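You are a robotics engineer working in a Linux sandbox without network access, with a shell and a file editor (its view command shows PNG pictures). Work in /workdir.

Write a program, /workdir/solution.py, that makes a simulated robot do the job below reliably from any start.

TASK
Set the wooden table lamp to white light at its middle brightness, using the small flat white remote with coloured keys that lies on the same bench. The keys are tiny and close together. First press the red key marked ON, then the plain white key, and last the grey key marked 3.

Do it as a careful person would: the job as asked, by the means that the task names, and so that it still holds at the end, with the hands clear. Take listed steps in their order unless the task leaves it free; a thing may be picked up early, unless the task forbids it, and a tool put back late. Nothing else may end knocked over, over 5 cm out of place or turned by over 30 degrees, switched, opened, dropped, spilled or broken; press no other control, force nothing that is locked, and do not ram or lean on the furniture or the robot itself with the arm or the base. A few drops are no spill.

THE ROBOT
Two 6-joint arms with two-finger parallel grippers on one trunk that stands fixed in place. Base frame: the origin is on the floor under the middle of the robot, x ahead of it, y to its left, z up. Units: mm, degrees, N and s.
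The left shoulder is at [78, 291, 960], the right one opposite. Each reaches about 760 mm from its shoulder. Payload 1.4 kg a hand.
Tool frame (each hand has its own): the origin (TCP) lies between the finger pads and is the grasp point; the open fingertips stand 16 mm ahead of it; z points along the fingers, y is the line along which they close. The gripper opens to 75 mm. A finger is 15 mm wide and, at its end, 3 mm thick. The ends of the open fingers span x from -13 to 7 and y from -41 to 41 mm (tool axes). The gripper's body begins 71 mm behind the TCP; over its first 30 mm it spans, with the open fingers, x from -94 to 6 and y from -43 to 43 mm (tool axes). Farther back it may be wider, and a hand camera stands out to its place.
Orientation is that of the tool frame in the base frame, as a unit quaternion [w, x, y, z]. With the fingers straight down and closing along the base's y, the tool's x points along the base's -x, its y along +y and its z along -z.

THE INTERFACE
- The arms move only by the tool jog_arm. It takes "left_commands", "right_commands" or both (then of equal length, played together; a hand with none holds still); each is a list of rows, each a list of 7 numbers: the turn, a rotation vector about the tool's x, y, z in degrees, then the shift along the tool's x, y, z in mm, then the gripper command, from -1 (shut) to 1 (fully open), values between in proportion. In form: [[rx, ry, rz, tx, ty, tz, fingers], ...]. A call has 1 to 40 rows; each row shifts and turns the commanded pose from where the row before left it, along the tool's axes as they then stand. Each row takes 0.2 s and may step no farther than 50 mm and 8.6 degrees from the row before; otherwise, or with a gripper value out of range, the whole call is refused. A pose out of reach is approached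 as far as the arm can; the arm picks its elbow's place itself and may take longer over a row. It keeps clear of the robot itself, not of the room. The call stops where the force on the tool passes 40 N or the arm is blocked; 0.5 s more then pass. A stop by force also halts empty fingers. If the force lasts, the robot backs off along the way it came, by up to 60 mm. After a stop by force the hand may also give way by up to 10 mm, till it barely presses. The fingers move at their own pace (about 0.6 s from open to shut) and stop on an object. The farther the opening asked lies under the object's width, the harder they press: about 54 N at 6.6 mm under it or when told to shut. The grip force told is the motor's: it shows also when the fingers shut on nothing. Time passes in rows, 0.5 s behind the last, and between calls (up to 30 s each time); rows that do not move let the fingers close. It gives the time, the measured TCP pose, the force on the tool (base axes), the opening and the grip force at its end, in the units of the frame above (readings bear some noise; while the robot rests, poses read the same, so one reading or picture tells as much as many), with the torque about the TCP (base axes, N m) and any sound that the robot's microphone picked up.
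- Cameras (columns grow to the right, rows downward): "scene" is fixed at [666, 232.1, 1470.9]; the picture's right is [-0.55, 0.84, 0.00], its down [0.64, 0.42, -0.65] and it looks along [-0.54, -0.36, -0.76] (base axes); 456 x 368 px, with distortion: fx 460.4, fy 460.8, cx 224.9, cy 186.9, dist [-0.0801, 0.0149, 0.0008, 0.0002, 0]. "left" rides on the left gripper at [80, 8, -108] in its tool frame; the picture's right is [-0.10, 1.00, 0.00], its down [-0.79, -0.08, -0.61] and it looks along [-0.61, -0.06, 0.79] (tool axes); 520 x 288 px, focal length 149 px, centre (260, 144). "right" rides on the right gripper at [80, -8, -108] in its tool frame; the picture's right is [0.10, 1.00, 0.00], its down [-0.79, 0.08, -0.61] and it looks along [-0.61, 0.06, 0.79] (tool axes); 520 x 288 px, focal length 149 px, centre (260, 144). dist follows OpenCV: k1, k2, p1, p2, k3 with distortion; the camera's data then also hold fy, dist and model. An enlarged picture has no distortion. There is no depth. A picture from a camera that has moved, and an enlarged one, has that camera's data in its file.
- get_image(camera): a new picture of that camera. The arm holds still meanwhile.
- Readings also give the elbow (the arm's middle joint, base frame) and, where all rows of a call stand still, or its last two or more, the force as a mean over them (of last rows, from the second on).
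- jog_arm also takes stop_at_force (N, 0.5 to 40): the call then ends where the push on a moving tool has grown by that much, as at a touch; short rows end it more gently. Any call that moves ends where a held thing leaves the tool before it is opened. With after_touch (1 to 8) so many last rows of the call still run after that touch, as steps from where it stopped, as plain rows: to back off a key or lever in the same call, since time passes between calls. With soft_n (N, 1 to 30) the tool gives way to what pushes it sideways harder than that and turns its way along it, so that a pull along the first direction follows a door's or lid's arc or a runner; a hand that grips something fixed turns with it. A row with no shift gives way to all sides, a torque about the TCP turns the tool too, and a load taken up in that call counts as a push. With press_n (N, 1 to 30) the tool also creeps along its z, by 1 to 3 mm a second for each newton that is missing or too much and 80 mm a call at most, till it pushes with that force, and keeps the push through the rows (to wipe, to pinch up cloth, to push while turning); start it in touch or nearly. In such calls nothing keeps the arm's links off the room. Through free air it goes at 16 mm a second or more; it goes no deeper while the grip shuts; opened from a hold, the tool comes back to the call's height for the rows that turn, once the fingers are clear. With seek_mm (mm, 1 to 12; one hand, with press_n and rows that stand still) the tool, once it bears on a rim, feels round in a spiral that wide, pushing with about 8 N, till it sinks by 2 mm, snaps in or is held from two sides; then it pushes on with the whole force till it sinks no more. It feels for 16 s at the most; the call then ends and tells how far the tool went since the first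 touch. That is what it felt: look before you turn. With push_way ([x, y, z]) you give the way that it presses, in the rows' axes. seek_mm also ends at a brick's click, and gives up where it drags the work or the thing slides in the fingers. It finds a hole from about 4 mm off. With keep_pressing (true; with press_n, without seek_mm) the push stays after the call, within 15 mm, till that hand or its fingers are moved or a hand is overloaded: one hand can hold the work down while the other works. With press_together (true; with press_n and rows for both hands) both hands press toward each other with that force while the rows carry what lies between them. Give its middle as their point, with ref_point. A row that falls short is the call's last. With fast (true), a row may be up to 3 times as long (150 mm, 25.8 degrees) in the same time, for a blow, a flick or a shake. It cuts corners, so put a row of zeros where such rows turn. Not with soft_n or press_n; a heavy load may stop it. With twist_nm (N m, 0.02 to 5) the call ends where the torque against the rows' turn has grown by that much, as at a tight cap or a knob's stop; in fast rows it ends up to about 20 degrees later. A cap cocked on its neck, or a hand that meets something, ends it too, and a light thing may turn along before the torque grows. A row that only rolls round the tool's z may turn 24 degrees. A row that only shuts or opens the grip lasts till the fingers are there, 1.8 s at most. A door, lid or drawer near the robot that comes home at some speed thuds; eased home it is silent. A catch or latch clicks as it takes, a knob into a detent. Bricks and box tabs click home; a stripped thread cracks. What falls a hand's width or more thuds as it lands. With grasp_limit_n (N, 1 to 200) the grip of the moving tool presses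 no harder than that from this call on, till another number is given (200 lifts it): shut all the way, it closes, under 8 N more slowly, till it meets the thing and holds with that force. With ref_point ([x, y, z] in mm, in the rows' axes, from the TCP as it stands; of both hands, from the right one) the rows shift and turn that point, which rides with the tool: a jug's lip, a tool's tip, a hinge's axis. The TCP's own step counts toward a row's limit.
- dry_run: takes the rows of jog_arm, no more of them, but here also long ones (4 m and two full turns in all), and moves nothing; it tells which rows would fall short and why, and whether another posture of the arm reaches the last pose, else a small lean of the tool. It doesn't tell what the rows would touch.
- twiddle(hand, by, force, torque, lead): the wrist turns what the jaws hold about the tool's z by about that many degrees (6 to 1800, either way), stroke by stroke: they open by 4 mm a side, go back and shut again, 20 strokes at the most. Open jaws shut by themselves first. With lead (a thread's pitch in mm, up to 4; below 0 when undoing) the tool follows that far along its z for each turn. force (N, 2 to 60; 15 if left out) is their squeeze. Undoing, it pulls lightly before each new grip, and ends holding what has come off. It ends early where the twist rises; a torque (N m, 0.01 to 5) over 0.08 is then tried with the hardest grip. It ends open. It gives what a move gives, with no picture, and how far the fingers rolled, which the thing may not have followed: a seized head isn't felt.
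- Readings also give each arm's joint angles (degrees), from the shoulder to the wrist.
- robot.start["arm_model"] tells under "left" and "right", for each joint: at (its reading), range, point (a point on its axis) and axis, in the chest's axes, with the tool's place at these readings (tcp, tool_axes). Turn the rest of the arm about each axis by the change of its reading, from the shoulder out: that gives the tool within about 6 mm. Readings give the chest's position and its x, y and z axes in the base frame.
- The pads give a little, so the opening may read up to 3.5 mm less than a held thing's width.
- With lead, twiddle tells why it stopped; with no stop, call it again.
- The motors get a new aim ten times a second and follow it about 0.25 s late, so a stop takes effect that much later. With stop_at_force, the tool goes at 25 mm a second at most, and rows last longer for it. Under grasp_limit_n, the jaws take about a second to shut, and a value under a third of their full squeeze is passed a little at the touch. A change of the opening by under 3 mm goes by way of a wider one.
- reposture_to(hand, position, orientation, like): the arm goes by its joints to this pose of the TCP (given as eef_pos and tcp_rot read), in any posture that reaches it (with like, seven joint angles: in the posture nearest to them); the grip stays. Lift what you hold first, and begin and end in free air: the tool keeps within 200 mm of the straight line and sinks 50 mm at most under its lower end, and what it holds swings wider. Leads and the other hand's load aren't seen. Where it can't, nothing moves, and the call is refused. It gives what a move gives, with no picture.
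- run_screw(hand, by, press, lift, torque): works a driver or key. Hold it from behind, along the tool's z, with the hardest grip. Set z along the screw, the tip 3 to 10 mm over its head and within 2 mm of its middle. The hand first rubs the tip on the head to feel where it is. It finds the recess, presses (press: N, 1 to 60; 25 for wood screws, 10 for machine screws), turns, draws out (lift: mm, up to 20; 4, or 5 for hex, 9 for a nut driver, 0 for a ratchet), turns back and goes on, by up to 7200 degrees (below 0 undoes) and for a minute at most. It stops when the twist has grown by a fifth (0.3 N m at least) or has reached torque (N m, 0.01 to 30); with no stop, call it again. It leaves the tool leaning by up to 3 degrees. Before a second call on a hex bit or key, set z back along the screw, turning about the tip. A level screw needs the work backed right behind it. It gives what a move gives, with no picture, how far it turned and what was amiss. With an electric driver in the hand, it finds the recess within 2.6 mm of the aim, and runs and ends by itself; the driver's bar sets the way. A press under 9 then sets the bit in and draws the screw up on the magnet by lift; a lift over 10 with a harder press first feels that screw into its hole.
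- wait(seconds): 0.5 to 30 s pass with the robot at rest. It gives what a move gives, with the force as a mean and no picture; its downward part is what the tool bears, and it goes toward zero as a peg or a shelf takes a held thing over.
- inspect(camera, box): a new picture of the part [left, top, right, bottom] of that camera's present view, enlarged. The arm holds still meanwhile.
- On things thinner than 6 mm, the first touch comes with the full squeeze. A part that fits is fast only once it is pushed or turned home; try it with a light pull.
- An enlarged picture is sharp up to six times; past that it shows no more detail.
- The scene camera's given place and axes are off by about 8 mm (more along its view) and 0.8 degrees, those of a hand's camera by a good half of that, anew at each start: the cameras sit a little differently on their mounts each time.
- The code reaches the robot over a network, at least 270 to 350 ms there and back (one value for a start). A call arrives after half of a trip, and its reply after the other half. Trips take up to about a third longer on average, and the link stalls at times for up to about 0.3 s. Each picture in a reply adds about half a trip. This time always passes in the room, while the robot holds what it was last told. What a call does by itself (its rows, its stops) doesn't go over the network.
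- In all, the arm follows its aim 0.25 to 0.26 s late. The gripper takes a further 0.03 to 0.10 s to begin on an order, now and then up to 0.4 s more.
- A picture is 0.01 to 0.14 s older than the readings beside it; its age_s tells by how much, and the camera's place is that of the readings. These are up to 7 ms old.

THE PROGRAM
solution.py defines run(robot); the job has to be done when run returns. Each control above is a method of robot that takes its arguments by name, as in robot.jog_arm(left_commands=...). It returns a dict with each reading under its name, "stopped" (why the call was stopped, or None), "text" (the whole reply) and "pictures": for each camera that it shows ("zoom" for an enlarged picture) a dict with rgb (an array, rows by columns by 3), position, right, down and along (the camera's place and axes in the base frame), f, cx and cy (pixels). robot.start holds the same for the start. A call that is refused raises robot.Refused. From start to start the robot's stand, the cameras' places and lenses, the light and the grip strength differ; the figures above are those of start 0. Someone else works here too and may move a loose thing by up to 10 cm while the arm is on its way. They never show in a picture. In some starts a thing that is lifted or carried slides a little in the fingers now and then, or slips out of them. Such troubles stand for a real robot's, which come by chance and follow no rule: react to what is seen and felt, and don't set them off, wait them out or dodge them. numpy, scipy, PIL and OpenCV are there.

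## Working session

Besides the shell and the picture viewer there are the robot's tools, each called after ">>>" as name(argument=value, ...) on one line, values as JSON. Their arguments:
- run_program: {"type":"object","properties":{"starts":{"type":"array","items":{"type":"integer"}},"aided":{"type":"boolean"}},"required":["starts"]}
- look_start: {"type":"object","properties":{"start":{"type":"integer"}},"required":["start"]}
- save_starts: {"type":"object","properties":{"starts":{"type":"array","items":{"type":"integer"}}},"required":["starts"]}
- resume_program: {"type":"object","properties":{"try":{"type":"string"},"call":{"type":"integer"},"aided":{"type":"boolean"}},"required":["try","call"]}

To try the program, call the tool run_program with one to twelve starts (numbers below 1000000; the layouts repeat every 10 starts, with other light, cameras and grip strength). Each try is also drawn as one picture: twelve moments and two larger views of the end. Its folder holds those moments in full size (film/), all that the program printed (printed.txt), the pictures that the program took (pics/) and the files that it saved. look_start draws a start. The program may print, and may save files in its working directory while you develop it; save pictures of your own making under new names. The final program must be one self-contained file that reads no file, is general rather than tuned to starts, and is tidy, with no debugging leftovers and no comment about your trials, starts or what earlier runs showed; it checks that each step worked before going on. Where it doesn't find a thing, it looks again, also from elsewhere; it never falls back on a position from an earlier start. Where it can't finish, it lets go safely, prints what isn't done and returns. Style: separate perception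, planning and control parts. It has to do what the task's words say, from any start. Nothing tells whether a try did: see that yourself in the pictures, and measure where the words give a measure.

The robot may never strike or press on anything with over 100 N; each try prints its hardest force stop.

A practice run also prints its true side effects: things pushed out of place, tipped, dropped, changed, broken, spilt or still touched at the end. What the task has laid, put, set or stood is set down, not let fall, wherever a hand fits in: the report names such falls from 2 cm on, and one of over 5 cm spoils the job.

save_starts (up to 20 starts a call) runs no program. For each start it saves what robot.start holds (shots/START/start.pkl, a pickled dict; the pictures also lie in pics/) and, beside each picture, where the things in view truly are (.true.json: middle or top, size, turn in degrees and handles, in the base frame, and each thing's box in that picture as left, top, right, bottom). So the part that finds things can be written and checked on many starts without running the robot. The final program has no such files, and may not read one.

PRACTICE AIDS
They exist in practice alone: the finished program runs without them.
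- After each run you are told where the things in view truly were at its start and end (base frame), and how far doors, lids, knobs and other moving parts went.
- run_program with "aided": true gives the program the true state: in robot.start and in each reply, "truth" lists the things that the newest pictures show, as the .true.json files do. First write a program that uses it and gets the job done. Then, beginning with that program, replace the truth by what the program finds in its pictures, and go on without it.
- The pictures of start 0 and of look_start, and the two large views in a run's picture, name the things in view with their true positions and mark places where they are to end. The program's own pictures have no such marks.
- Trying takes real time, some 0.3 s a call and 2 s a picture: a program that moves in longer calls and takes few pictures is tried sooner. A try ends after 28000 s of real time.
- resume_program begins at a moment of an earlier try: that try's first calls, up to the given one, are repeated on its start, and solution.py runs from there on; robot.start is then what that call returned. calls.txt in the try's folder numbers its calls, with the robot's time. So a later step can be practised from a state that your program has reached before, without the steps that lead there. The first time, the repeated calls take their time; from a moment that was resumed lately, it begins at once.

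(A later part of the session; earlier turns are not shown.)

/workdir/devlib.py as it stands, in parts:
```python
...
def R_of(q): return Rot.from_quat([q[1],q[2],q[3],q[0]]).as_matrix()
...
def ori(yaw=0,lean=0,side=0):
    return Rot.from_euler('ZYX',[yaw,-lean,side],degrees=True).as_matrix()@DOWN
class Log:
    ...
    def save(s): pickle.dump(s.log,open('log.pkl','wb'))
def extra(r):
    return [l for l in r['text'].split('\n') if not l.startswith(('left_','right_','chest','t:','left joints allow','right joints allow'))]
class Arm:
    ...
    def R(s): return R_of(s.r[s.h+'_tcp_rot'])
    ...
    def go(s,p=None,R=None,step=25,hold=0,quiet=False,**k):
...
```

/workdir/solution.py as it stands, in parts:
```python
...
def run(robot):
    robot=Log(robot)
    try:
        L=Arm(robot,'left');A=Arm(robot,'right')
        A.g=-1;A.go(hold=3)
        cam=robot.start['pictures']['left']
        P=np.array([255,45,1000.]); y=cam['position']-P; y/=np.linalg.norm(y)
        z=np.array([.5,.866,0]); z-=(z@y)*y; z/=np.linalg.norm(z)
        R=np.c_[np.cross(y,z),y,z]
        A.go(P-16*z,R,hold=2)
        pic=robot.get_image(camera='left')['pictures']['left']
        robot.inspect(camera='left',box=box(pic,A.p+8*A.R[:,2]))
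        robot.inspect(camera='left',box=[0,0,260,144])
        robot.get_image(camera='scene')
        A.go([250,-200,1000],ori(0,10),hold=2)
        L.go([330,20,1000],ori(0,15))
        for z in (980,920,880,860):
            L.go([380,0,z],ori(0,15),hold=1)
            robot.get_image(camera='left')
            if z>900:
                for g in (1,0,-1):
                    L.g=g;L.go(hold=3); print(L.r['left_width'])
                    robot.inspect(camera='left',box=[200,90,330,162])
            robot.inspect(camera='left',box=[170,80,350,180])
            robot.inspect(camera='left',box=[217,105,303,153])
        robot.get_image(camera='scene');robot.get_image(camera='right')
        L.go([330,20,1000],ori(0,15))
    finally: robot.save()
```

View /workdir/mine/a.png

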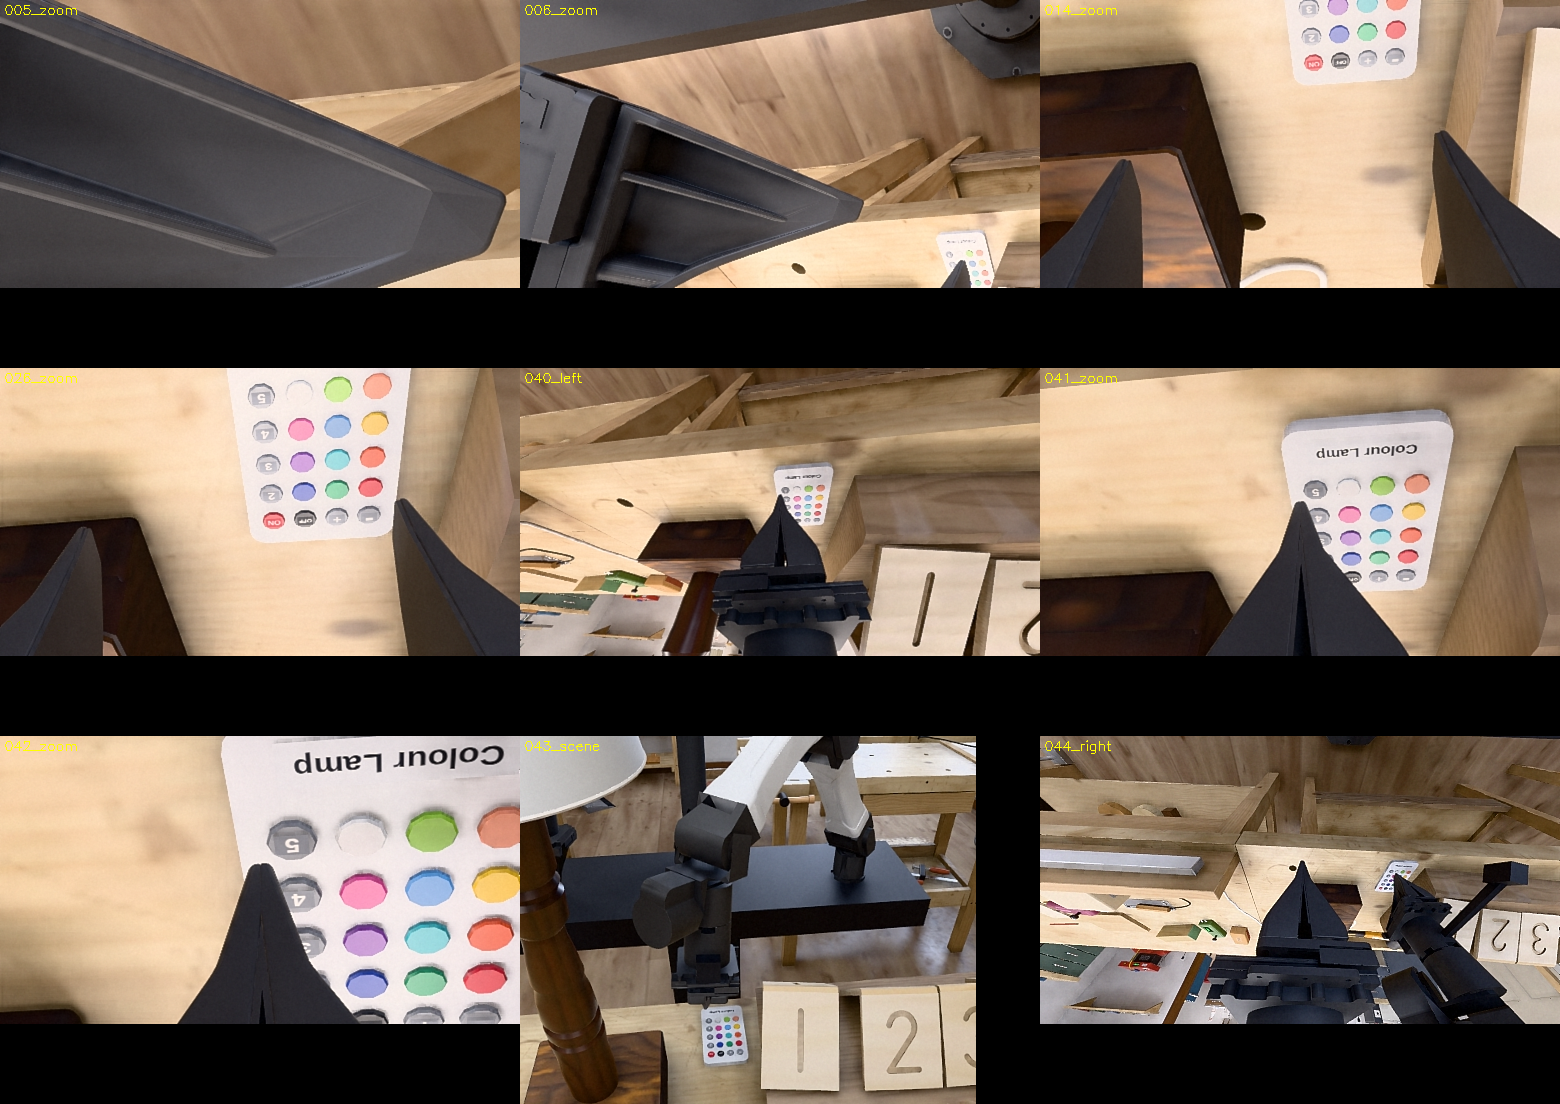

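```bash
cd /workdir; cat > t1.py <<'EOF'
import pickle,numpy as np,cv2
# colours and grid geometry from two enlarged pictures
im=cv2.imread('runs/002_start0/pics/012_zoom.png')[:,:,::-1].astype(float)
pts=(np.array([[1091,341],[1183,353],[1237,227],[1131,212]])-[728,0])/1.4
H=cv2.getPerspectiveTransform(np.float32([[0,0],[3,0],[3,4],[0,4]]),np.float32(pts))
def at(im,H,c,r,k=2):
    p=cv2.perspectiveTransform(np.float32([[[c,r]]]),H)[0,0]; x,y=np.round(p).astype(int)
    return np.median(im[y-k:y+k+1,x-k:x+k+1].reshape(-1,3),0)
def dump(im,H):
  for r in range(5):
    print([tuple(float(v) for v in (at(im,H,c,r,4)/at(im,H,c+(.5 if c<3 else -.5),r+.5)).round(2)) for c in range(4)],at(im,H,1.5,r+.5))
dump(im,H)
im=cv2.imread('runs/003_start3/pics/026_zoom.png')[:,:,::-1].astype(float)
pts=(np.array([[273,521],[368,516],[377,385],[261,395]])-[0,368])
H=cv2.getPerspectiveTransform(np.float32([[0,0],[3,0],[3,4],[0,4]]),np.float32(pts))
dump(im,H)
import json,glob
K={}
for s in range(20):
    T={}
    for f in glob.glob(f'shots/{s}/pics/*.true.json'):
        for t in json.load(open(f))['things']: T[t['name']]=t
    for n,t in T.items(): K.setdefault(n,set()).add(tuple(t['centre']))
for n in K:
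    if 'key' in n: print(n,sorted(K[n])[:3])
# finger profile
from devlib import *
log=pickle.load(open('runs/003_start3/log.pkl','rb'))
r=log[2][2]; P=np.array(r['right_eef_pos']);R=R_of(r['right_tcp_rot'])
outs=[]
for i,(ext,sc) in zip((4,5),((20,12),(80,3))):
    pic=log[i][2]['pictures']['zoom']
    zs,xs=np.meshgrid(np.arange(-ext*1.5+16,ext*.5+16,1/sc),np.arange(-ext,ext,1/sc))
    W=P+xs[...,None]*R[:,0]+zs[...,None]*R[:,2]-pic['position']
    d=W@pic['along'];u=pic['cx']+pic['f']*(W@pic['right'])/d;v=pic['cy']+pic['f']*(W@pic['down'])/d
    o=cv2.remap(np.array(pic['rgb'])[:,:,::-1].copy(),u.astype('f4'),v.astype('f4'),1)
    st=60 if sc==12 else 30
    o[::st]=(0,255,0);o[:,::st]=(0,255,0);outs.append(o)
cv2.imwrite('mine/a.png',np.hstack(outs))
EOF
python3 t1.py
```

```text
[(0.88, 0.38, 0.41), (0.36, 0.36, 0.37), (0.64, 0.66, 0.68), (0.58, 0.6, 0.62)] [238. 242. 251.]
[(0.62, 0.63, 0.65), (0.35, 0.43, 0.78), (0.25, 0.7, 0.49), (0.88, 0.15, 0.24)] [237. 241. 253.]
[(0.62, 0.63, 0.65), (0.63, 0.39, 0.74), (0.33, 0.83, 0.84), (0.96, 0.37, 0.18)] [238. 240. 254.]
[(0.61, 0.62, 0.65), (0.99, 0.4, 0.68), (0.45, 0.75, 1.01), (1.0, 0.81, 0.13)] [234. 238. 250.]
[(0.56, 0.57, 0.6), (0.98, 0.97, 0.95), (0.64, 0.86, 0.26), (0.99, 0.59, 0.43)] [223. 225. 237.]
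[(1.02, 0.6, 0.61), (0.62, 0.61, 0.62), (0.84, 0.85, 0.87), (0.76, 0.77, 0.8)] [245. 235. 231.]
[(0.82, 0.82, 0.86), (0.67, 0.71, 0.97), (0.64, 0.95, 0.78), (1.02, 0.53, 0.56)] [244. 233. 230.]
[(0.86, 0.87, 0.89), (0.87, 0.71, 0.97), (0.67, 0.96, 0.99), (1.04, 0.63, 0.55)] [245. 234. 231.]
[(0.88, 0.89, 0.91), (1.03, 0.7, 0.84), (0.7, 0.83, 1.0), (1.04, 0.9, 0.56)] [248. 237. 232.]
[(0.88, 0.89, 0.92), (1.0, 1.0, 1.0), (nan, nan, nan), (nan, nan, nan)] [250. 238. 232.]
lamp remote on key [(446.0, 0.0, 828.0), (446.0, 1.0, 828.0), (496.0, 0.0, 828.0)]
lamp remote white key [(387.0, 13.0, 828.0), (387.0, 14.0, 828.0), (437.0, 13.0, 828.0)]
lamp remote level three key [(416.0, 0.0, 828.0), (416.0, 1.0, 828.0), (466.0, 0.0, 828.0)]
lamp remote level five key [(387.0, 0.0, 828.0), (387.0, 1.0, 828.0), (437.0, 0.0, 828.0)]
lamp remote level four key [(402.0, 0.0, 828.0), (402.0, 1.0, 828.0), (452.0, 0.0, 828.0)]
lamp remote pink key [(402.0, 13.0, 828.0), (402.0, 14.0, 828.0), (452.0, 13.0, 828.0)]
lamp remote lime key [(387.0, 26.0, 828.0), (387.0, 27.0, 828.0), (437.0, 26.0, 828.0)]
lamp remote level two key [(431.0, 0.0, 828.0), (431.0, 1.0, 828.0), (481.0, 51.0, 828.0)]
lamp remote off key [(446.0, 14.0, 828.0)]
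lamp remote coral key [(387.0, 39.0, 828.0), (387.0, 40.0, 828.0), (437.0, 39.0, 828.0)]
lamp remote yellow key [(402.0, 39.0, 828.0), (402.0, 40.0, 828.0), (452.0, 39.0, 828.0)]
lamp remote orange key [(416.0, 39.0, 828.0), (416.0, 40.0, 828.0), (466.0, 39.0, 828.0)]
lamp remote sky key [(402.0, 26.0, 828.0), (402.0, 27.0, 828.0), (452.0, 26.0, 828.0)]
lamp remote red key [(431.0, 39.0, 828.0), (431.0, 40.0, 828.0), (481.0, 39.0, 828.0)]
lamp remote teal key [(416.0, 26.0, 828.0), (416.0, 27.0, 828.0), (466.0, 26.0, 828.0)]
lamp remote purple key [(416.0, 13.0, 828.0), (416.0, 14.0, 828.0), (466.0, 13.0, 828.0)]
lamp remote blue key [(431.0, 13.0, 828.0), (431.0, 14.0, 828.0), (481.0, 64.0, 828.0)]
lamp remote green key [(431.0, 26.0, 828.0)]
lamp remote bright key [(446.0, 26.0, 828.0)]
numpy/_core/fromnumeric.py:3860: RuntimeWarning: Mean of empty slice.
  return _methods._mean(a, axis=axis, dtype=dtype,
numpy/_core/_methods.py:136: RuntimeWarning: invalid value encountered in divide
  ret = um.true_divide(
```

View /workdir/mine/a.png

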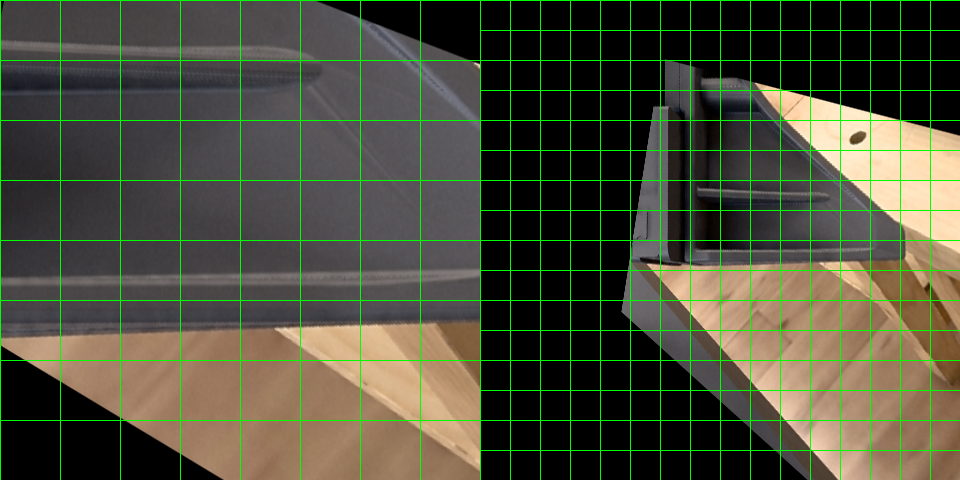

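```bash
cd /workdir; mkdir -p src; cat > src/a_percep.py <<'EOF'
import cv2
import numpy as np
from scipy import ndimage
from scipy.optimize import least_squares
from scipy.spatial.transform import Rotation

UP = np.array([0.0, 0.0, 1.0])

# The remote's own frame: origin in the middle of the keypad at half the keys' height,
# x toward the row with ON, z out of its face.
KEY_NAMES = ["ON", "OFF", "+", "-",
             "2", "blue", "green", "red",
             "3", "purple", "teal", "orange",
             "4", "pink", "sky", "yellow",
             "5", "white", "lime", "coral"]
KEY_COLOURS = np.array([  # as a share of the white of the remote's face
    [.88, .20, .25], [.30, .30, .30], [.60, .60, .62], [.60, .60, .62],
    [.60, .60, .62], [.35, .43, .78], [.25, .70, .49], [.88, .15, .24],
    [.60, .60, .62], [.63, .39, .74], [.33, .83, .84], [.96, .37, .18],
    [.60, .60, .62], [.99, .40, .68], [.45, .75, 1.0], [1.0, .81, .13],
    [.60, .60, .62], [.98, .97, .95], [.64, .86, .26], [.99, .59, .43]])
ROW_PITCH, COLUMN_PITCH = 14.7, 13.0
KEY_RADIUS = 4.5
KEY_TOP = 1.0
KEY_PLACES = np.array([[(2 - row) * ROW_PITCH, (column - 1.5) * COLUMN_PITCH, 0.0]
                       for row in range(5) for column in range(4)])


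def unit(vector):
    return vector / np.linalg.norm(vector)


def turn_between(a, b):
    """The least rotation that takes direction a to direction b."""
    return Rotation.align_vectors([b], [a])[0].as_matrix()


def chroma(rgb):
    """Colour without brightness, as a complex number whose angle is the hue."""
    return rgb @ np.exp(2j * np.pi / 3 * np.arange(3)).astype(np.complex64)


KEY_CHROMA = chroma(KEY_COLOURS)
COLOURED = np.flatnonzero(np.abs(KEY_CHROMA) > 0.2)


class View:
    """A picture with its camera. Camera axes: right, down, along."""

    def __init__(self, picture):
        self.rgb = np.asarray(picture["rgb"], np.float32)
        self.position = np.asarray(picture["position"], float)
        axes = np.column_stack([picture["right"], picture["down"], picture["along"]])
        self.axes = Rotation.from_matrix(axes).as_matrix()
        self.f = float(picture["f"])
        self.centre = np.array([picture["cx"], picture["cy"]], float)
        self.size = np.array(self.rgb.shape[1::-1])

    def pixels(self, points):
        """Where points, given in the camera's axes, show in the picture."""
        return self.centre + self.f * points[..., :2] / np.maximum(points[..., 2:], 1e-6)

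    def rays(self, pixels):
        flat = (np.asarray(pixels, float) - self.centre) / self.f
        return np.concatenate([flat, np.ones_like(flat[..., :1])], axis=-1)

    def from_base(self, points):
        return (points - self.position) @ self.axes

    def sample(self, points):
        """The colours at a grid of points in the camera's axes; black outside the picture."""
        return cv2.remap(self.rgb, self.pixels(points).astype(np.float32), None, cv2.INTER_LINEAR)


def colour_spots(view, sigma, most=40):
    """Pixels and chroma of the spots of about that size that differ most in colour from their surround."""
    log = np.log(view.rgb + 40.0)
    contrast = cv2.GaussianBlur(log, (0, 0), 0.7 * sigma) - cv2.GaussianBlur(log, (0, 0), 1.3 * sigma)
    strength = np.where(contrast.min(axis=2) < 0, np.abs(chroma(contrast)) - 0.5 * contrast.min(axis=2), 0)
    strength[contrast.sum(axis=2) > 0] = 0
    peak = (strength == ndimage.maximum_filter(strength, int(2.5 * sigma) | 1)) & (strength > 0.02)
    rows, columns = np.nonzero(peak)
    smooth = cv2.GaussianBlur(view.rgb, (0, 0), 0.3 * sigma)
    reach = int(4 * sigma) | 1
    white = cv2.dilate(smooth, np.ones((reach, reach), np.uint8))[rows, columns] + 1
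    hue = chroma(smooth[rows, columns] / white)
    rank = np.abs(hue) * strength[rows, columns] * white.min(axis=1) ** 2
    best = [i for i in np.argsort(-rank) if abs(hue[i]) > 0.07][:most]
    return np.column_stack([columns, rows])[best].astype(float), hue[best]


def match_keypad(view, spots, hues):
    """The largest set of spots that lie, by place and hue, like the coloured keys: {key: pixel}."""
    rays = view.rays(spots) @ view.axes.T
    below = rays[:, 2] < -0.1
    rays, spots, hues = rays[below], spots[below], hues[below]
    if len(spots) < 5:
        return {}
    ground = (rays[:, 0] + 1j * rays[:, 1]) / -rays[:, 2]
    model = KEY_PLACES[COLOURED, 0] + 1j * KEY_PLACES[COLOURED, 1]
    design = np.column_stack([model.real, model.imag, np.ones(len(model))])
    alike = np.abs(np.angle(hues[None] / KEY_CHROMA[COLOURED, None])) < np.radians(28)
    neighbours = np.argwhere(np.triu(np.abs(model[:, None] - model) < 1.1 * ROW_PITCH, 1))
    nearest = np.argsort(np.abs(ground[:, None] - ground), axis=1)[:, 1:6]

    def pair_up(expected, scale):
        miss = np.where(alike, np.abs(expected[:, None] - ground), np.inf)
        keys = np.flatnonzero(miss.min(axis=1) < 0.9 * KEY_RADIUS * scale)
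        return keys, miss.argmin(axis=1)[keys]

    best = {}
    for a, b in neighbours:
        for i in np.flatnonzero(alike[a]):
            for j in nearest[i][alike[b, nearest[i]]]:
                scale = (ground[j] - ground[i]) / (model[b] - model[a])
                keys, found = pair_up(ground[i] + scale * (model - model[a]), abs(scale))
                for _ in range(2):
                    if len(keys) >= 4:
                        affine = np.linalg.lstsq(design[keys], ground[found], rcond=None)[0]
                        keys, found = pair_up(design @ affine, 0.7 * abs(scale))
                if len(keys) > len(best):
                    best = dict(zip(COLOURED[keys], spots[found]))
    return best


class Sighting:
    """The remote's pose in the axes of the camera that saw it."""

    def __init__(self, view, key_pixels):
        self.view = view
        self.keys = np.array(list(key_pixels))
        self.key_pixels = np.array(list(key_pixels.values()))
        places = KEY_PLACES[self.keys]
        rays = view.rays(self.key_pixels) @ view.axes.T
        scale, middle = np.polyfit(places[:, 0] + 1j * places[:, 1], (rays[:, 0] + 1j * rays[:, 1]) / -rays[:, 2], 1)
        level = view.axes.T @ Rotation.from_rotvec(np.angle(scale) * UP).as_matrix()
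        origin = view.axes.T @ np.array([middle.real, middle.imag, -1.0]) / abs(scale)
        mm_per_pixel = origin[2] / view.f
        spread = np.hypot(0.3, np.where(np.isin(self.keys, COLOURED), 0.05, 0.15) / mm_per_pixel)

        def pose(x):
            return level @ Rotation.from_rotvec(x[:3]).as_matrix(), x[3:]

        def misses(x):
            axes, origin = pose(x)
            return view.pixels(places @ axes.T + origin) - self.key_pixels

        def cost(x):
            return np.r_[(misses(x) / spread[:, None]).ravel(), x[:2] / np.radians(4)]

        fit = least_squares(cost, np.r_[0, 0, 0, origin], loss="soft_l1", f_scale=2.0, x_scale="jac")
        self.axes, self.origin = pose(fit.x)
        self.miss = misses(fit.x) * mm_per_pixel
        self.error = np.median(np.linalg.norm(misses(fit.x), axis=1)) * mm_per_pixel

    def in_camera(self, points):
        return points @ self.axes.T + self.origin

    def in_remote(self, points):
        return (points - self.origin) @ self.axes

    def in_base(self, points):
        return self.in_camera(points) @ self.view.axes.T + self.view.position


PATCH = np.stack(np.meshgrid(np.linspace(-7.5, 7.5, 91), np.linspace(-7.5, 7.5, 91), [0.0]), axis=-1)[:, :, 0]
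PATCH_RADIUS = np.linalg.norm(PATCH, axis=-1)
PATCH_RING = np.abs(PATCH_RADIUS - 6.9) < 0.3


def key_patch(sighting, key):
    """The key seen from straight above, as a share of the white round it; None where it is hidden."""
    patch = sighting.view.sample(sighting.in_camera(PATCH + KEY_PLACES[key]))
    ring = patch[PATCH_RING]
    white = np.percentile(ring, 70, axis=0)
    if white.min() < 50 or np.percentile(ring.sum(axis=1), 3) < 0.5 * white.sum():
        return None
    return patch / white


def key_middle(sighting, key):
    """The pixel at the middle of a key's outline; None where the key doesn't show whole."""
    patch = key_patch(sighting, key)
    if patch is None or KEY_NAMES[key] == "white":
        return None
    if key in COLOURED:
        shade = np.sqrt(np.maximum(patch.max(axis=2), 0.3))
        signal = (chroma(patch) / KEY_CHROMA[key]).real / shade
    else:
        signal = (1 - patch.mean(axis=2)) / (1 - KEY_COLOURS[key].mean())
    level = np.percentile(signal[PATCH_RADIUS < 0.9 * KEY_RADIUS], 65)
    if level < 0.2:
        return None
    mask = ((signal > 0.5 * level) & (PATCH_RADIUS < 6.9)).astype(np.uint8)
    outline = cv2.convexHull(max(cv2.findContours(mask, cv2.RETR_EXTERNAL, cv2.CHAIN_APPROX_NONE)[0],
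                                 key=cv2.contourArea))
    inside = cv2.fillConvexPoly(np.zeros_like(mask), outline, 1) > 0
    if not 0.7 < inside.sum() / (PATCH_RADIUS < KEY_RADIUS).sum() < 1.7:
        return None
    return sighting.view.pixels(sighting.in_camera(KEY_PLACES[key] + PATCH[inside].mean(axis=0)))


def spot_remote(view):
    """A rough sighting of the remote, or None."""
    matches = [match_keypad(view, *colour_spots(view, sigma)) for sigma in 1.1 * 1.5 ** np.arange(8)]
    sightings = [Sighting(view, match) for match in matches if len(match) >= max(5, *map(len, matches))]
    return min(sightings, key=lambda sighting: sighting.error, default=None)


def measure_remote(view):
    """An exact sighting of the remote, or None."""
    sighting = spot_remote(view)
    if sighting is None:
        return None
    for _ in range(3):
        middles = {key: key_middle(sighting, key) for key in range(len(KEY_NAMES))}
        middles = {key: pixel for key, pixel in middles.items() if pixel is not None}
        if len(middles) < 6 or np.isin(list(middles), COLOURED).sum() < 4:
            return None
        sighting = Sighting(view, middles)
    return sighting if sighting.error < 0.6 else None
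EOF
cat > t2.py <<'EOF'
import sys,pickle,time,json,glob
exec(open('src/a_percep.py').read())
np.set_printoptions(precision=2,suppress=True,linewidth=200)
log=pickle.load(open('runs/003_start3/log.pkl','rb'))
for i,(n,k,r) in enumerate(log):
    for c,p in r.get('pictures',{}).items():
        v=View(p);t=time.time();s0=spot_remote(v);s=measure_remote(v)
        print(i,c,int(v.f),s0 and len(s0.keys),s and (len(s.keys),round(s.error,2),s.in_base(np.zeros(3)),np.degrees(Rotation.from_matrix(v.axes@s.axes).as_rotvec())),round(time.time()-t,2))
        if i in (30,34): print(np.array(KEY_NAMES)[s.keys]);print(s.miss.T)
for st in range(20):
    d=pickle.load(open(f'shots/{st}/start.pkl','rb'));o=[]
    for c,p in d['pictures'].items():
        s=spot_remote(View(p)); o.append((c,len(s.keys),s.in_base(np.zeros(3)).round().tolist()) if s else None)
    print(st,o)
EOF
python3 t2.py
```

```text
0 scene 460 12 (19, np.float64(0.09), array([414.83,  22.34, 830.51]), array([-0.12,  0.47,  0.11])) 0.74
0 right 148 11 (16, np.float64(0.12), array([400.41,  41.35, 842.57]), array([ 3.17, -0.49,  3.68])) 0.61
0 left 148 None None 0.54
3 left 148 None None 0.53
4 zoom 892 None None 0.47
5 zoom 297 8 (10, np.float64(0.19), array([430.4,  39.7, 813.8]), array([ 4.04, -3.6 ,  1.63])) 0.58
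6 scene 460 12 (19, np.float64(0.08), array([414.87,  22.34, 830.56]), array([-0.17,  0.49,  0.13])) 0.72
10 left 148 9 (19, np.float64(0.15), array([430.33,  30.11, 829.61]), array([ 3.06, -2.81,  1.47])) 0.59
12 zoom 594 7 None 0.58
14 zoom 594 7 (8, np.float64(0.09), array([430.67,  30.62, 830.55]), array([ 3.12, -2.41,  1.59])) 0.59
16 zoom 594 7 (8, np.float64(0.09), array([430.97,  30.35, 830.55]), array([ 3.05, -2.57,  1.63])) 0.62
17 zoom 428 10 (12, np.float64(0.06), array([430.8 ,  30.28, 830.46]), array([ 3.21, -3.07,  1.51])) 0.62
18 zoom 892 5 None 0.56
20 left 148 12 (19, np.float64(0.12), array([426.59,  26.04, 830.03]), array([ 3.08, -2.61,  1.41])) 0.61
22 zoom 594 12 (18, np.float64(0.06), array([427.38,  26.4 , 830.64]), array([ 3.32, -3.23,  1.46])) 0.65
24 zoom 594 12 (16, np.float64(0.07), array([427.44,  26.51, 830.57]), array([ 3.31, -3.36,  1.45])) 0.64
26 zoom 594 12 (18, np.float64(0.06), array([427.35,  26.34, 830.7 ]), array([ 3.31, -3.29,  1.44])) 0.64
27 zoom 428 12 (19, np.float64(0.09), array([427.21,  26.27, 830.73]), array([ 3.23, -3.19,  1.42])) 0.62
28 zoom 892 10 (12, np.float64(0.06), array([427.36,  26.47, 830.82]), array([ 3.16, -2.9 ,  1.56])) 0.6
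30 left 148 10 (17, np.float64(0.11), array([424.45,  23.88, 829.91]), array([ 3.06, -2.47,  1.48])) 0.59
['OFF' '+' '-' 'blue' 'green' 'red' '3' 'purple' 'teal' 'orange' '4' 'pink' 'sky' 'yellow' '5' 'lime' 'coral']
[[ 0.12 -0.06 -0.18  0.05  0.03 -0.09 -0.   -0.   -0.05  0.2  -0.04 -0.02 -0.02 -0.   -0.08  0.1   0.01]
 [-0.09  0.45  0.16 -0.23 -0.23 -0.08  0.02 -0.09 -0.02  0.02  0.11 -0.04 -0.08 -0.    0.25 -0.03 -0.  ]]
31 zoom 428 12 (17, np.float64(0.06), array([425.13,  24.42, 829.9 ]), array([ 3.31, -2.96,  1.52])) 0.63
32 zoom 892 12 (14, np.float64(0.07), array([425.32,  24.53, 829.93]), array([ 3.3 , -2.97,  1.57])) 0.59
34 left 148 10 (14, np.float64(0.13), array([423.88,  22.6 , 829.9 ]), array([ 3.05, -2.65,  1.54])) 0.59
['+' '-' 'blue' 'green' 'red' 'purple' 'teal' 'orange' 'pink' 'sky' 'yellow' '5' 'lime' 'coral']
[[-0.02 -0.16 -0.06 -0.07  0.09  0.08  0.1   0.08  0.01  0.09 -0.05 -0.12 -0.01 -0.01]
 [ 0.31  0.17 -0.16 -0.13 -0.2   0.05 -0.08 -0.06 -0.07  0.09 -0.06  0.12  0.04  0.06]]
35 zoom 428 11 (14, np.float64(0.06), array([424.19,  22.94, 830.12]), array([ 3.1 , -2.97,  1.52])) 0.64
36 zoom 892 11 None 0.56
37 scene 460 12 (19, np.float64(0.08), array([414.9 ,  22.33, 830.66]), array([-0.21,  0.49,  0.12])) 0.68
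38 right 148 6 (10, np.float64(0.18), array([397.93,  41.58, 846.46]), array([ 2.27, -1.32,  3.73])) 0.53
0 [('scene', 5, [427.0, 19.0, 850.0]), ('right', 9, [431.0, 24.0, 821.0]), None]
1 [('scene', 12, [465.0, 75.0, 813.0]), ('right', 5, [223.0, -128.0, 1067.0]), ('left', 7, [454.0, 77.0, 837.0])]
2 [('scene', 12, [453.0, 22.0, 838.0]), ('right', 5, [258.0, -104.0, 1089.0]), None]
3 [('scene', 12, [406.0, 23.0, 820.0]), ('right', 11, [400.0, 41.0, 843.0]), None]
4 [('scene', 5, [455.0, 55.0, 805.0]), None, ('left', 6, [463.0, 61.0, 840.0])]
5 [('scene', 12, [477.0, 27.0, 831.0]), ('right', 5, [205.0, -75.0, 1090.0]), ('left', 5, [260.0, 104.0, 1075.0])]
6 [('scene', 12, [416.0, 11.0, 823.0]), ('right', 10, [419.0, 18.0, 847.0]), ('left', 9, [409.0, 7.0, 845.0])]
7 [('scene', 12, [453.0, 73.0, 815.0]), ('right', 5, [229.0, -112.0, 1065.0]), None]
8 [('scene', 12, [438.0, 32.0, 810.0]), ('right', 5, [203.0, -82.0, 1089.0]), None]
9 [('scene', 12, [410.0, 14.0, 827.0]), ('right', 10, [420.0, 7.0, 824.0]), None]
10 [('scene', 12, [429.0, 27.0, 850.0]), ('right', 9, [427.0, 17.0, 827.0]), ('left', 5, [240.0, 102.0, 1080.0])]
11 [('scene', 12, [450.0, 66.0, 825.0]), ('right', 5, [205.0, -50.0, 1118.0]), ('left', 5, [225.0, 141.0, 1088.0])]
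12 [('scene', 12, [457.0, 9.0, 835.0]), ('right', 5, [270.0, -151.0, 1067.0]), None]
13 [('scene', 9, [423.0, 33.0, 856.0]), ('right', 12, [396.0, 38.0, 847.0]), ('left', 5, [259.0, 145.0, 1092.0])]
14 [('scene', 12, [456.0, 71.0, 823.0]), ('right', 8, [469.0, 78.0, 844.0]), ('left', 5, [293.0, 189.0, 1085.0])]
15 [('scene', 12, [475.0, 28.0, 837.0]), ('right', 5, [272.0, -145.0, 1069.0]), None]
16 [('scene', 8, [392.0, 11.0, 811.0]), ('right', 5, [203.0, -79.0, 1088.0]), ('left', 6, [412.0, 15.0, 826.0])]
17 [('scene', 12, [461.0, 86.0, 829.0]), ('right', 5, [207.0, -92.0, 1111.0]), ('left', 5, [236.0, 170.0, 1083.0])]
18 [('scene', 12, [459.0, 24.0, 818.0]), ('right', 5, [257.0, -185.0, 1102.0]), ('left', 5, [241.0, 175.0, 1114.0])]
19 [('scene', 12, [419.0, 20.0, 835.0]), ('right', 5, [258.0, -148.0, 1113.0]), ('left', 5, [241.0, 134.0, 1072.0])]
```

```bash
cd /workdir; python3 - <<'EOF'
s=open('src/a_percep.py').read()
s=s.replace('''def match_keypad(view, spots, hues):
    """The largest set of spots that lie, by place and hue, like the coloured keys: {key: pixel}."""
    rays''','''def match_keypad(view, sigma):
    """The largest set of spots of that size that lie, by place and hue, like the coloured keys: {key: pixel}."""
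    spots, hues = colour_spots(view, sigma)
    rays''')
s=s.replace('''    nearest = np.argsort(np.abs(ground[:, None] - ground), axis=1)[:, 1:6]
''','''    apart = np.linalg.norm(spots[:, None] - spots, axis=2)
    adjacent = (apart > 2.5 * sigma) & (apart < 7 * sigma)
''')
s=s.replace("for j in nearest[i][alike[b, nearest[i]]]:","for j in np.flatnonzero(alike[b] & adjacent[i]):")
s=s.replace("if len(keys) > len(best):","if len(set(found)) == len(keys) > len(best):")
i=s.index('def spot_remote')
s=s[:i]+'''def spot_remote(view):
    """Rough sightings of what may be the remote, the likeliest first."""
    matches = [match_keypad(view, sigma) for sigma in 1.1 * 1.45 ** np.arange(9)]
    sightings = [Sighting(view, match) for match in matches if len(match) >= 5]
    return sorted((s for s in sightings if s.error < 2.0), key=lambda s: s.error - len(s.keys))


def refine(sighting):
    """The exact sighting for a rough one; None where the keys aren't there."""
    for _ in range(3):
        middles = {key: key_middle(sighting, key) for key in range(len(KEY_NAMES))}
        middles = {key: pixel for key, pixel in middles.items() if pixel is not None}
        if len(middles) < 6 or np.isin(list(middles), COLOURED).sum() < 4:
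            return None
        sighting = Sighting(sighting.view, middles)
    return sighting if sighting.error < 0.6 else None


def measure_remote(view):
    """An exact sighting of the remote, or None."""
    return next(filter(None, map(refine, spot_remote(view))), None)
'''
open('src/a_percep.py','w').write(s)
EOF
cat > src/b_finger.py <<'EOF'


# The edge of the shut fingertips that faces the hand's camera, in the tool frame.
TIP = np.array([6.0, 0.0, 16.0])
FACE_STEP = 0.1
FACE_Y = np.arange(-62, 62, FACE_STEP)
FACE_Z = np.arange(TIP[2] + 32, TIP[2] - 36, -FACE_STEP)


def finger_face(view, tcp, tool_axes):
    """The picture laid onto the plane of the fingers' near face: rows along FACE_Z, columns along FACE_Y."""
    y, z = np.meshgrid(FACE_Y, FACE_Z)
    points = np.stack([np.full_like(y, TIP[0]), y, z], axis=-1)
    return view.sample(view.from_base(points @ tool_axes.T + tcp))
EOF
cat > t3.py <<'EOF'
import sys,pickle,time,json,glob
from devlib import *
exec(open('src/a_percep.py').read());exec(open('src/b_finger.py').read())
log=pickle.load(open('runs/003_start3/log.pkl','rb'))
o=[]
for i in (22,24,26):
    r=log[i-1][2]
    o.append(finger_face(View(log[i][2]['pictures']['zoom']),np.array(r['left_eef_pos']),R_of(r['left_tcp_rot']))[150:550])
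cv2.imwrite('mine/a.png',cv2.resize(np.vstack(o)[:,:,::-1],None,fx=.7,fy=.7))
EOF
python3 t3.py; sed -i 's/s0 and len(s0.keys)/[len(x.keys) for x in s0]/; s/s=spot_remote(View(p)); o/s=(spot_remote(View(p))+[None])[0]; o/; s/o.append((c,len(s.keys),/o.append((c,len(s.keys),measure_remote(View(p)) is not None,/' t2.py; python3 t2.py | tail -24
```

```text
35 zoom 428 [11, 11, 11, 10, 5] (14, np.float64(0.06), array([424.2 ,  22.95, 830.11]), array([ 3.09, -2.97,  1.53])) 0.71
36 zoom 892 [11, 10, 10, 10] (9, np.float64(0.02), array([424.49,  23.08, 830.06]), array([ 3.09, -3.18,  1.5 ])) 0.69
37 scene 460 [12, 12, 12, 12] (19, np.float64(0.08), array([414.89,  22.34, 830.65]), array([-0.22,  0.49,  0.13])) 0.77
38 right 148 [6] (10, np.float64(0.18), array([397.93,  41.58, 846.46]), array([ 2.27, -1.32,  3.73])) 0.61
0 [('scene', 5, True, [420.0, 13.0, 832.0]), ('right', 9, True, [431.0, 24.0, 821.0]), None]
1 [('scene', 12, True, [456.0, 78.0, 802.0]), ('right', 5, False, [200.0, -93.0, 1083.0]), ('left', 7, True, [454.0, 77.0, 837.0])]
2 [('scene', 12, True, [453.0, 22.0, 838.0]), ('right', 5, False, [269.0, -156.0, 1065.0]), None]
3 [('scene', 12, True, [406.0, 23.0, 820.0]), ('right', 11, True, [400.0, 41.0, 843.0]), None]
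4 [('scene', 5, True, [455.0, 55.0, 805.0]), ('right', 5, False, [206.0, -76.0, 1111.0]), ('left', 6, True, [463.0, 61.0, 840.0])]
5 [('scene', 12, True, [477.0, 27.0, 831.0]), None, ('left', 5, False, [259.0, 122.0, 1088.0])]
6 [('scene', 12, True, [419.0, 11.0, 827.0]), ('right', 10, True, [419.0, 18.0, 847.0]), ('left', 9, True, [409.0, 7.0, 845.0])]
7 [('scene', 12, True, [462.0, 73.0, 827.0]), ('right', 5, False, [229.0, -108.0, 1066.0]), None]
8 [('scene', 12, True, [438.0, 32.0, 810.0]), ('right', 5, False, [203.0, -82.0, 1088.0]), None]
9 [('scene', 12, True, [405.0, 13.0, 822.0]), ('right', 10, True, [420.0, 7.0, 824.0]), ('left', 5, False, [246.0, 155.0, 1125.0])]
10 [('scene', 12, True, [418.0, 26.0, 832.0]), ('right', 9, True, [427.0, 17.0, 827.0]), ('left', 5, False, [258.0, 114.0, 1092.0])]
11 [('scene', 12, True, [450.0, 66.0, 825.0]), ('right', 5, False, [226.0, -102.0, 1095.0]), ('left', 5, False, [231.0, 176.0, 1086.0])]
12 [('scene', 12, True, [457.0, 9.0, 835.0]), ('right', 5, False, [270.0, -151.0, 1067.0]), None]
13 [('scene', 8, True, [413.0, 27.0, 829.0]), ('right', 12, True, [396.0, 38.0, 847.0]), ('left', 5, False, [255.0, 147.0, 1091.0])]
14 [('scene', 12, True, [456.0, 71.0, 823.0]), ('right', 8, True, [469.0, 78.0, 844.0]), None]
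15 [('scene', 12, True, [475.0, 28.0, 837.0]), ('right', 5, False, [270.0, -154.0, 1066.0]), ('left', 5, False, [294.0, 83.0, 1082.0])]
16 [('scene', 8, True, [391.0, 11.0, 809.0]), ('right', 5, False, [214.0, -133.0, 1066.0]), ('left', 6, False, [412.0, 15.0, 826.0])]
17 [('scene', 12, True, [461.0, 86.0, 829.0]), ('right', 5, False, [217.0, -120.0, 1090.0]), ('left', 6, False, [234.0, 172.0, 1085.0])]
18 [('scene', 12, True, [460.0, 23.0, 821.0]), None, None]
19 [('scene', 12, True, [419.0, 20.0, 835.0]), ('right', 5, False, [258.0, -148.0, 1113.0]), None][ WARN:0@0.293] global loadsave.cpp:1063 imwrite_ Unsupported depth image for selected encoder is fallbacked to CV_8U.
```

View /workdir/mine/a.png

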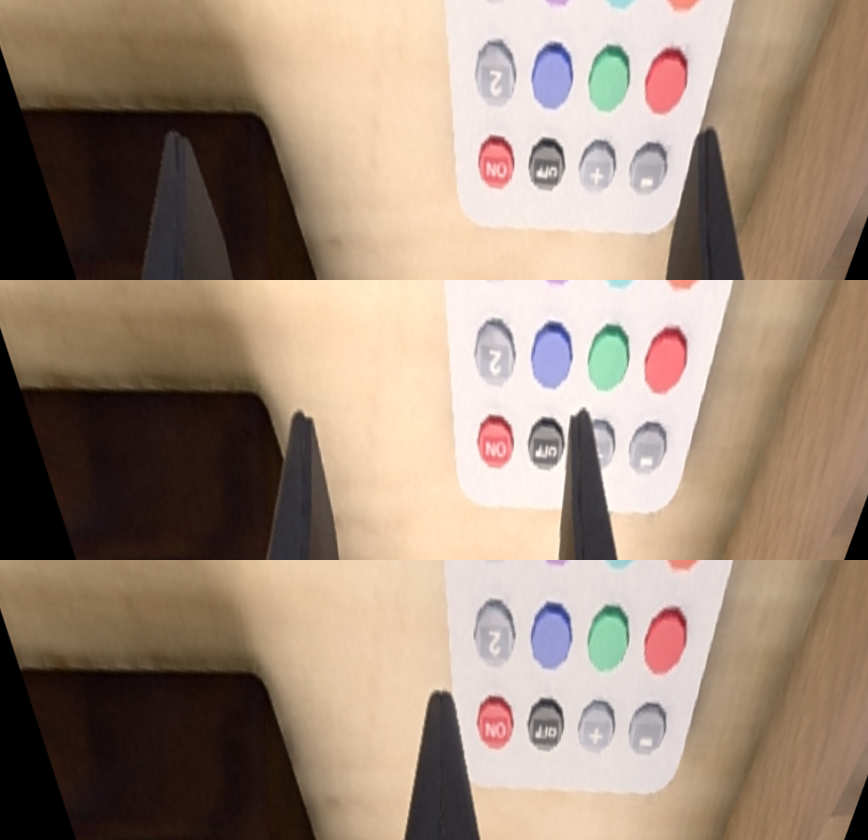

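```bash
cd /workdir; cat > src/b_finger.py <<'EOF'


# The edge of the shut fingertips that faces the hand's camera, in the tool frame.
TIP = np.array([6.0, 0.0, 16.0])
TIP_HALF_WIDTH = 1.7
FINGER_TAPER = 0.17
FACE_STEP = 0.1
FACE_Y = np.arange(-55, 55, FACE_STEP)
FACE_Z = np.arange(TIP[2] + 28, TIP[2] - 38, -FACE_STEP)


class FingerPicture:
    """A hand camera's picture laid onto the plane of the fingers' near face (FACE_Z by FACE_Y)."""

    FLANK = np.arange(2.0, 14.0, 0.5)  # the stretch behind the tip whose outline is used
    LEAST_CONTRAST = 0.35

    def __init__(self, view, tcp, tool_axes):
        self.to_camera = lambda points: view.from_base(points @ tool_axes.T + tcp)
        y, z = np.meshgrid(FACE_Y, FACE_Z)
        light = view.sample(self.to_camera(np.stack([np.full_like(y, TIP[0]), y, z], axis=-1))) @ [0.6, 0.4, 0]
        self.light = cv2.GaussianBlur(light, (0, 0), 1.5)
        self.log = np.log(cv2.GaussianBlur(light, (0, 0), 3) + 10)

    def shut_tip(self):
        """Row and column of the point of the shut fingers; None where it doesn't stand out."""
        def at(back, aside):
            return np.roll(self.log, (-round(back / FACE_STEP), -round(aside / FACE_STEP)), (0, 1))

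        contrasts = [at(-1.2, 0) - at(1.2, 0)]
        for side in (-1, 1):
            for stretch in ((2, 4, 6), (8, 10, 12)):
                edges = [(back, side * (TIP_HALF_WIDTH + FINGER_TAPER * back)) for back in stretch]
                contrasts.append(np.mean([at(back, y + 0.8 * side) - at(back, y - 0.8 * side)
                                          for back, y in edges], axis=0))
        score = np.min(contrasts, axis=0) * np.outer(np.abs(FACE_Z - TIP[2]) < 24, np.abs(FACE_Y) < 16)
        row, column = np.unravel_index(score.argmax(), score.shape)
        if score[row, column] < self.LEAST_CONTRAST:
            return None
        profile = self.light[row - 15:row + 16, column - 8:column + 9].mean(axis=1)
        return row - 15 + steepest_fall(profile), column

    def outer_edge(self, tip_row, near_y, side):
        """The y at which a finger's outer flank would meet the tip's row; NaN where it doesn't stand out."""
        inward = near_y - side * np.arange(-6, 6, FACE_STEP)
        columns = (inward + side * FINGER_TAPER * self.FLANK[:, None] - FACE_Y[0]) / FACE_STEP
        rows = np.broadcast_to(tip_row + self.FLANK[:, None] / FACE_STEP, columns.shape)
        profile = np.median(ndimage.map_coordinates(self.light, [rows, columns], order=1), axis=0)
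        edge = 10 + steepest_fall(profile[10:-10])
        contrast = np.log((profile[round(edge) - 8] + 10) / (profile[round(edge) + 8] + 10))
        return inward[0] - side * edge * FACE_STEP if contrast > self.LEAST_CONTRAST else np.nan


def steepest_fall(profile):
    """The fractional index at which a profile falls fastest."""
    fall = -np.gradient(profile)
    index = np.arange(len(fall))
    weight = np.clip(fall - 0.5 * fall.max(), 1e-9, None) * (np.abs(index - fall.argmax()) < 8)
    return float(weight @ index / weight.sum())


def locate_fingertip(shut, opened):
    """The shut fingertips in the camera's axes, or None.

    The shut fingers give the direction. How far apart they look at known openings
    (opened: pairs of opening and FingerPicture) gives the distance.
    """
    point = shut.shut_tip()
    if point is None:
        return None
    row, column = point

    def edges(picture, opening):
        return np.array([picture.outer_edge(row, FACE_Y[column] + side * (TIP_HALF_WIDTH + opening / 2), side)
                         for side in (-1, 1)])

    shut_edges = edges(shut, 0)
    scales = np.array([[-opening / 2, opening / 2] / (edges(picture, opening) - shut_edges)
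                       for opening, picture in opened])
    print('DBG scales', scales.round(4).tolist(), shut_edges.round(2), round(FACE_Z[0] - row * FACE_STEP, 2))
    scales = scales.mean(axis=1)
    scales = scales[np.isfinite(scales)]
    if len(scales) < 2 or np.ptp(scales) > 0.015:
        return None
    return scales.mean() * shut.to_camera(np.array([TIP[0], shut_edges.mean(), FACE_Z[0] - row * FACE_STEP]))
EOF
cat > exp1.py <<'EOF'

import sys; sys.path.insert(0,'/workdir')
from devlib import *
np.set_printoptions(precision=1,suppress=True,linewidth=200)
def run(robot):
    robot=Log(robot)
    try:
        L=Arm(robot,'left');A=Arm(robot,'right')
        def zoom(b): 
            r=robot.inspect(camera='left',box=b); zoom.r=r; return View(r['pictures']['zoom'])
        s=measure_remote(View(robot.start['pictures']['scene'])); P=s.in_base(np.zeros(3))
        A.go([250,-220,1000],ori(0,10))
        L.g=-1
        R=ori(0,15,8)
        L.go([P[0]-110,P[1]-25,1000],R)
        L.go(P+[-85,-25,75],hold=2)
        op=[]
        for g in (0.6,0.1,-0.3,-1):
            L.g=g;L.go(hold=3,quiet=True)
            op.append((L.r['left_width'],FingerPicture(zoom([210,102,314,159]),L.p,L.R)))
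        tip=locate_fingertip(op[-1][1],op[:-1]); print('tip',tip)
        def look(key):
            s=measure_remote(zoom([192,82,332,159]))
            off=s.in_remote(tip)-KEY_PLACES[key]-[0,0,KEY_TOP]
            Rb=s.view.axes@s.axes; Rb=turn_between(Rb[:,2],UP)@Rb
            now={t['name'][12:]:t['now'] for t in zoom.r.get('truth',[]) if abs(t.get('now',0))>0.01}
            print(L.r['t'],'off',off,'cmd',L.cp,'err',L.p-L.cp,'key',L.p-Rb@off,'F',L.r['left_force'],len(s.keys),round(s.error,2),np.degrees(Rotation.from_matrix(s.view.axes@s.axes).as_rotvec()),now,L.r['stopped'] or '',extra(L.r) or '')
            return Rb@off
        for name in ('ON','white','3'):
            key=KEY_NAMES.index(name); print(name)
            for h in (35,20,12,7,4):
                o=look(key)
                L.go(L.cp-o+[0,0,h],step=8,quiet=True)
            n=0
            for i in range(16):
                o=look(key)
                n+=o[2]<0
                if n>5: break
                L.go(L.cp-[0,0,2],quiet=True)
            L.go(L.cp+[0,0,35],step=10,quiet=True)
            look(key)
            robot.get_image(camera='scene');robot.get_image(camera='left');robot.get_image(camera='right')
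        L.go(P+[-100,-25,150])
    finally: robot.save()
EOF
cat src/a_percep.py src/b_finger.py exp1.py > solution.py
```

```text
(no output)
```

>>> run_program(starts=[8], aided=true)

```text
start 8: the program crashed; ended at 17 s after 12 calls; force stops 0; side effects: none; picture: runs/004_start8/film.png
truly, at the start (base frame, mm): lamp remote middle [460.0, 20.0, 823.0], turned -90.0 degrees; table number one stand middle [526.0, 106.0, 931.0], turned 81.0 degrees; table lamp middle [565.0, -128.0, 1123.0], turned 91.0 degrees; table number two stand middle [545.0, 213.0, 933.0], turned 85.0 degrees; table number three stand middle [550.0, 301.0, 933.0], turned 87.0 degrees; oak beam offcut middle [561.0, 254.0, 856.0], turned 90.0 degrees; lamp plug middle [448.0, -450.0, 882.0], turned 90.0 degrees; table number four stand middle [550.0, 391.0, 931.0], turned 85.0 degrees
truly, at the end (base frame, mm): lamp remote white key middle [437.0, 13.0, 828.0], slid to -0.0 (shut 0.0, open 1.0); lamp remote level three key middle [466.0, 0.0, 828.0], slid to -0.0 (shut 0.0, open 1.0); lamp remote level five key middle [437.0, 0.0, 828.0], slid to -0.0 (shut 0.0, open 1.0); lamp remote lime key middle [437.0, 26.0, 828.0], slid to -0.0 (shut 0.0, open 1.0); lamp remote coral key middle [437.0, 39.0, 828.0], slid to -0.0 (shut 0.0, open 1.0); lamp remote level four key middle [452.0, 0.0, 828.0], slid to -0.0 (shut 0.0, open 1.0); lamp remote pink key middle [452.0, 13.0, 828.0], slid to -0.0 (shut 0.0, open 1.0); lamp remote sky key middle [452.0, 26.0, 828.0], slid to -0.0 (shut 0.0, open 1.0); lamp remote yellow key middle [452.0, 39.0, 828.0], slid to -0.0 (shut 0.0, open 1.0); lamp remote middle [460.0, 20.0, 823.0], turned -90.0 degrees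; lamp remote purple key middle [466.0, 13.0, 828.0], slid to -0.0 (shut 0.0, open 1.0); lamp remote teal key middle [466.0, 26.0, 828.0], slid to -0.0 (shut 0.0, open 1.0); lamp remote orange key middle [466.0, 39.0, 828.0], slid to -0.0 (shut 0.0, open 1.0); lamp remote green key middle [481.0, 26.0, 828.0], slid to -0.0 (shut 0.0, open 1.0); lamp remote red key middle [481.0, 39.0, 828.0], slid to -0.0 (shut 0.0, open 1.0); lamp remote bright key middle [496.0, 26.0, 828.0], slid to -0.0 (shut 0.0, open 1.0)
truly, parts that move: lamp remote on key slides from 0 (shut) to 1 (open) mm: -0 at the start, -0 to -0 on the way, -0 at the end; lamp remote white key slides from 0 (shut) to 1 (open) mm: -0 at the start, -0 to -0 on the way, -0 at the end; lamp remote level three key slides from 0 (shut) to 1 (open) mm: -0 at the start, -0 to -0 on the way, -0 at the end; lamp remote level five key slides from 0 (shut) to 1 (open) mm: -0 at the start, -0 to -0 on the way, -0 at the end; lamp remote lime key slides from 0 (shut) to 1 (open) mm: -0 at the start, -0 to -0 on the way, -0 at the end; lamp remote coral key slides from 0 (shut) to 1 (open) mm: -0 at the start, -0 to -0 on the way, -0 at the end; lamp remote level four key slides from 0 (shut) to 1 (open) mm: -0 at the start, -0 to -0 on the way, -0 at the end; lamp remote pink key slides from 0 (shut) to 1 (open) mm: -0 at the start, -0 to -0 on the way, -0 at the end
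2.3 right cmd [ 250. -220. 1000.] err [0.5 0.3 2.2] [ 0.3  0.5 -0.3] F [2.6, 2.7, 3.7] [21.0, -13.3, 0.0, 110.3, 74.0, 93.2, 21.0] None []
4.3 left cmd [ 351.3   10.9 1000. ] err [-2.   2.7  0.1] [-0.4  0.  -0.1] F [-5.8, 8.5, -5.3] [46.8, 35.8, 0.0, 51.8, 87.7, 106.1, 47.1] None []
6.3 left cmd [376.3  10.9 909.6] err [ 0.9 -2.2  7.3] [-0.7 -0.6  0.1] F [-0.2, -0.1, 2.2] [44.7, 38.4, 0.0, 66.6, 69.0, 106.1, 45.2] None []
DBG scales [[1.019, 1.0104], [0.9899, 0.9999], [0.9717, 0.9578]] [-2.4  0.9] 16.08
tip None
ON
Traceback (most recent call last):
  File "solution.py", line 342, in run
    o=look(key)
  File "solution.py", line 334, in look
    off=s.in_remote(tip)-KEY_PLACES[key]-[0,0,KEY_TOP]
        ~~~~~~~~~~~^^^^^
  File "solution.py", line 162, in in_remote
    return (points - self.origin) @ self.axes
            ~~~~~~~^~~~~~~~~~~~~
TypeError: unsupported operand type(s) for -: 'NoneType' and 'float'
```

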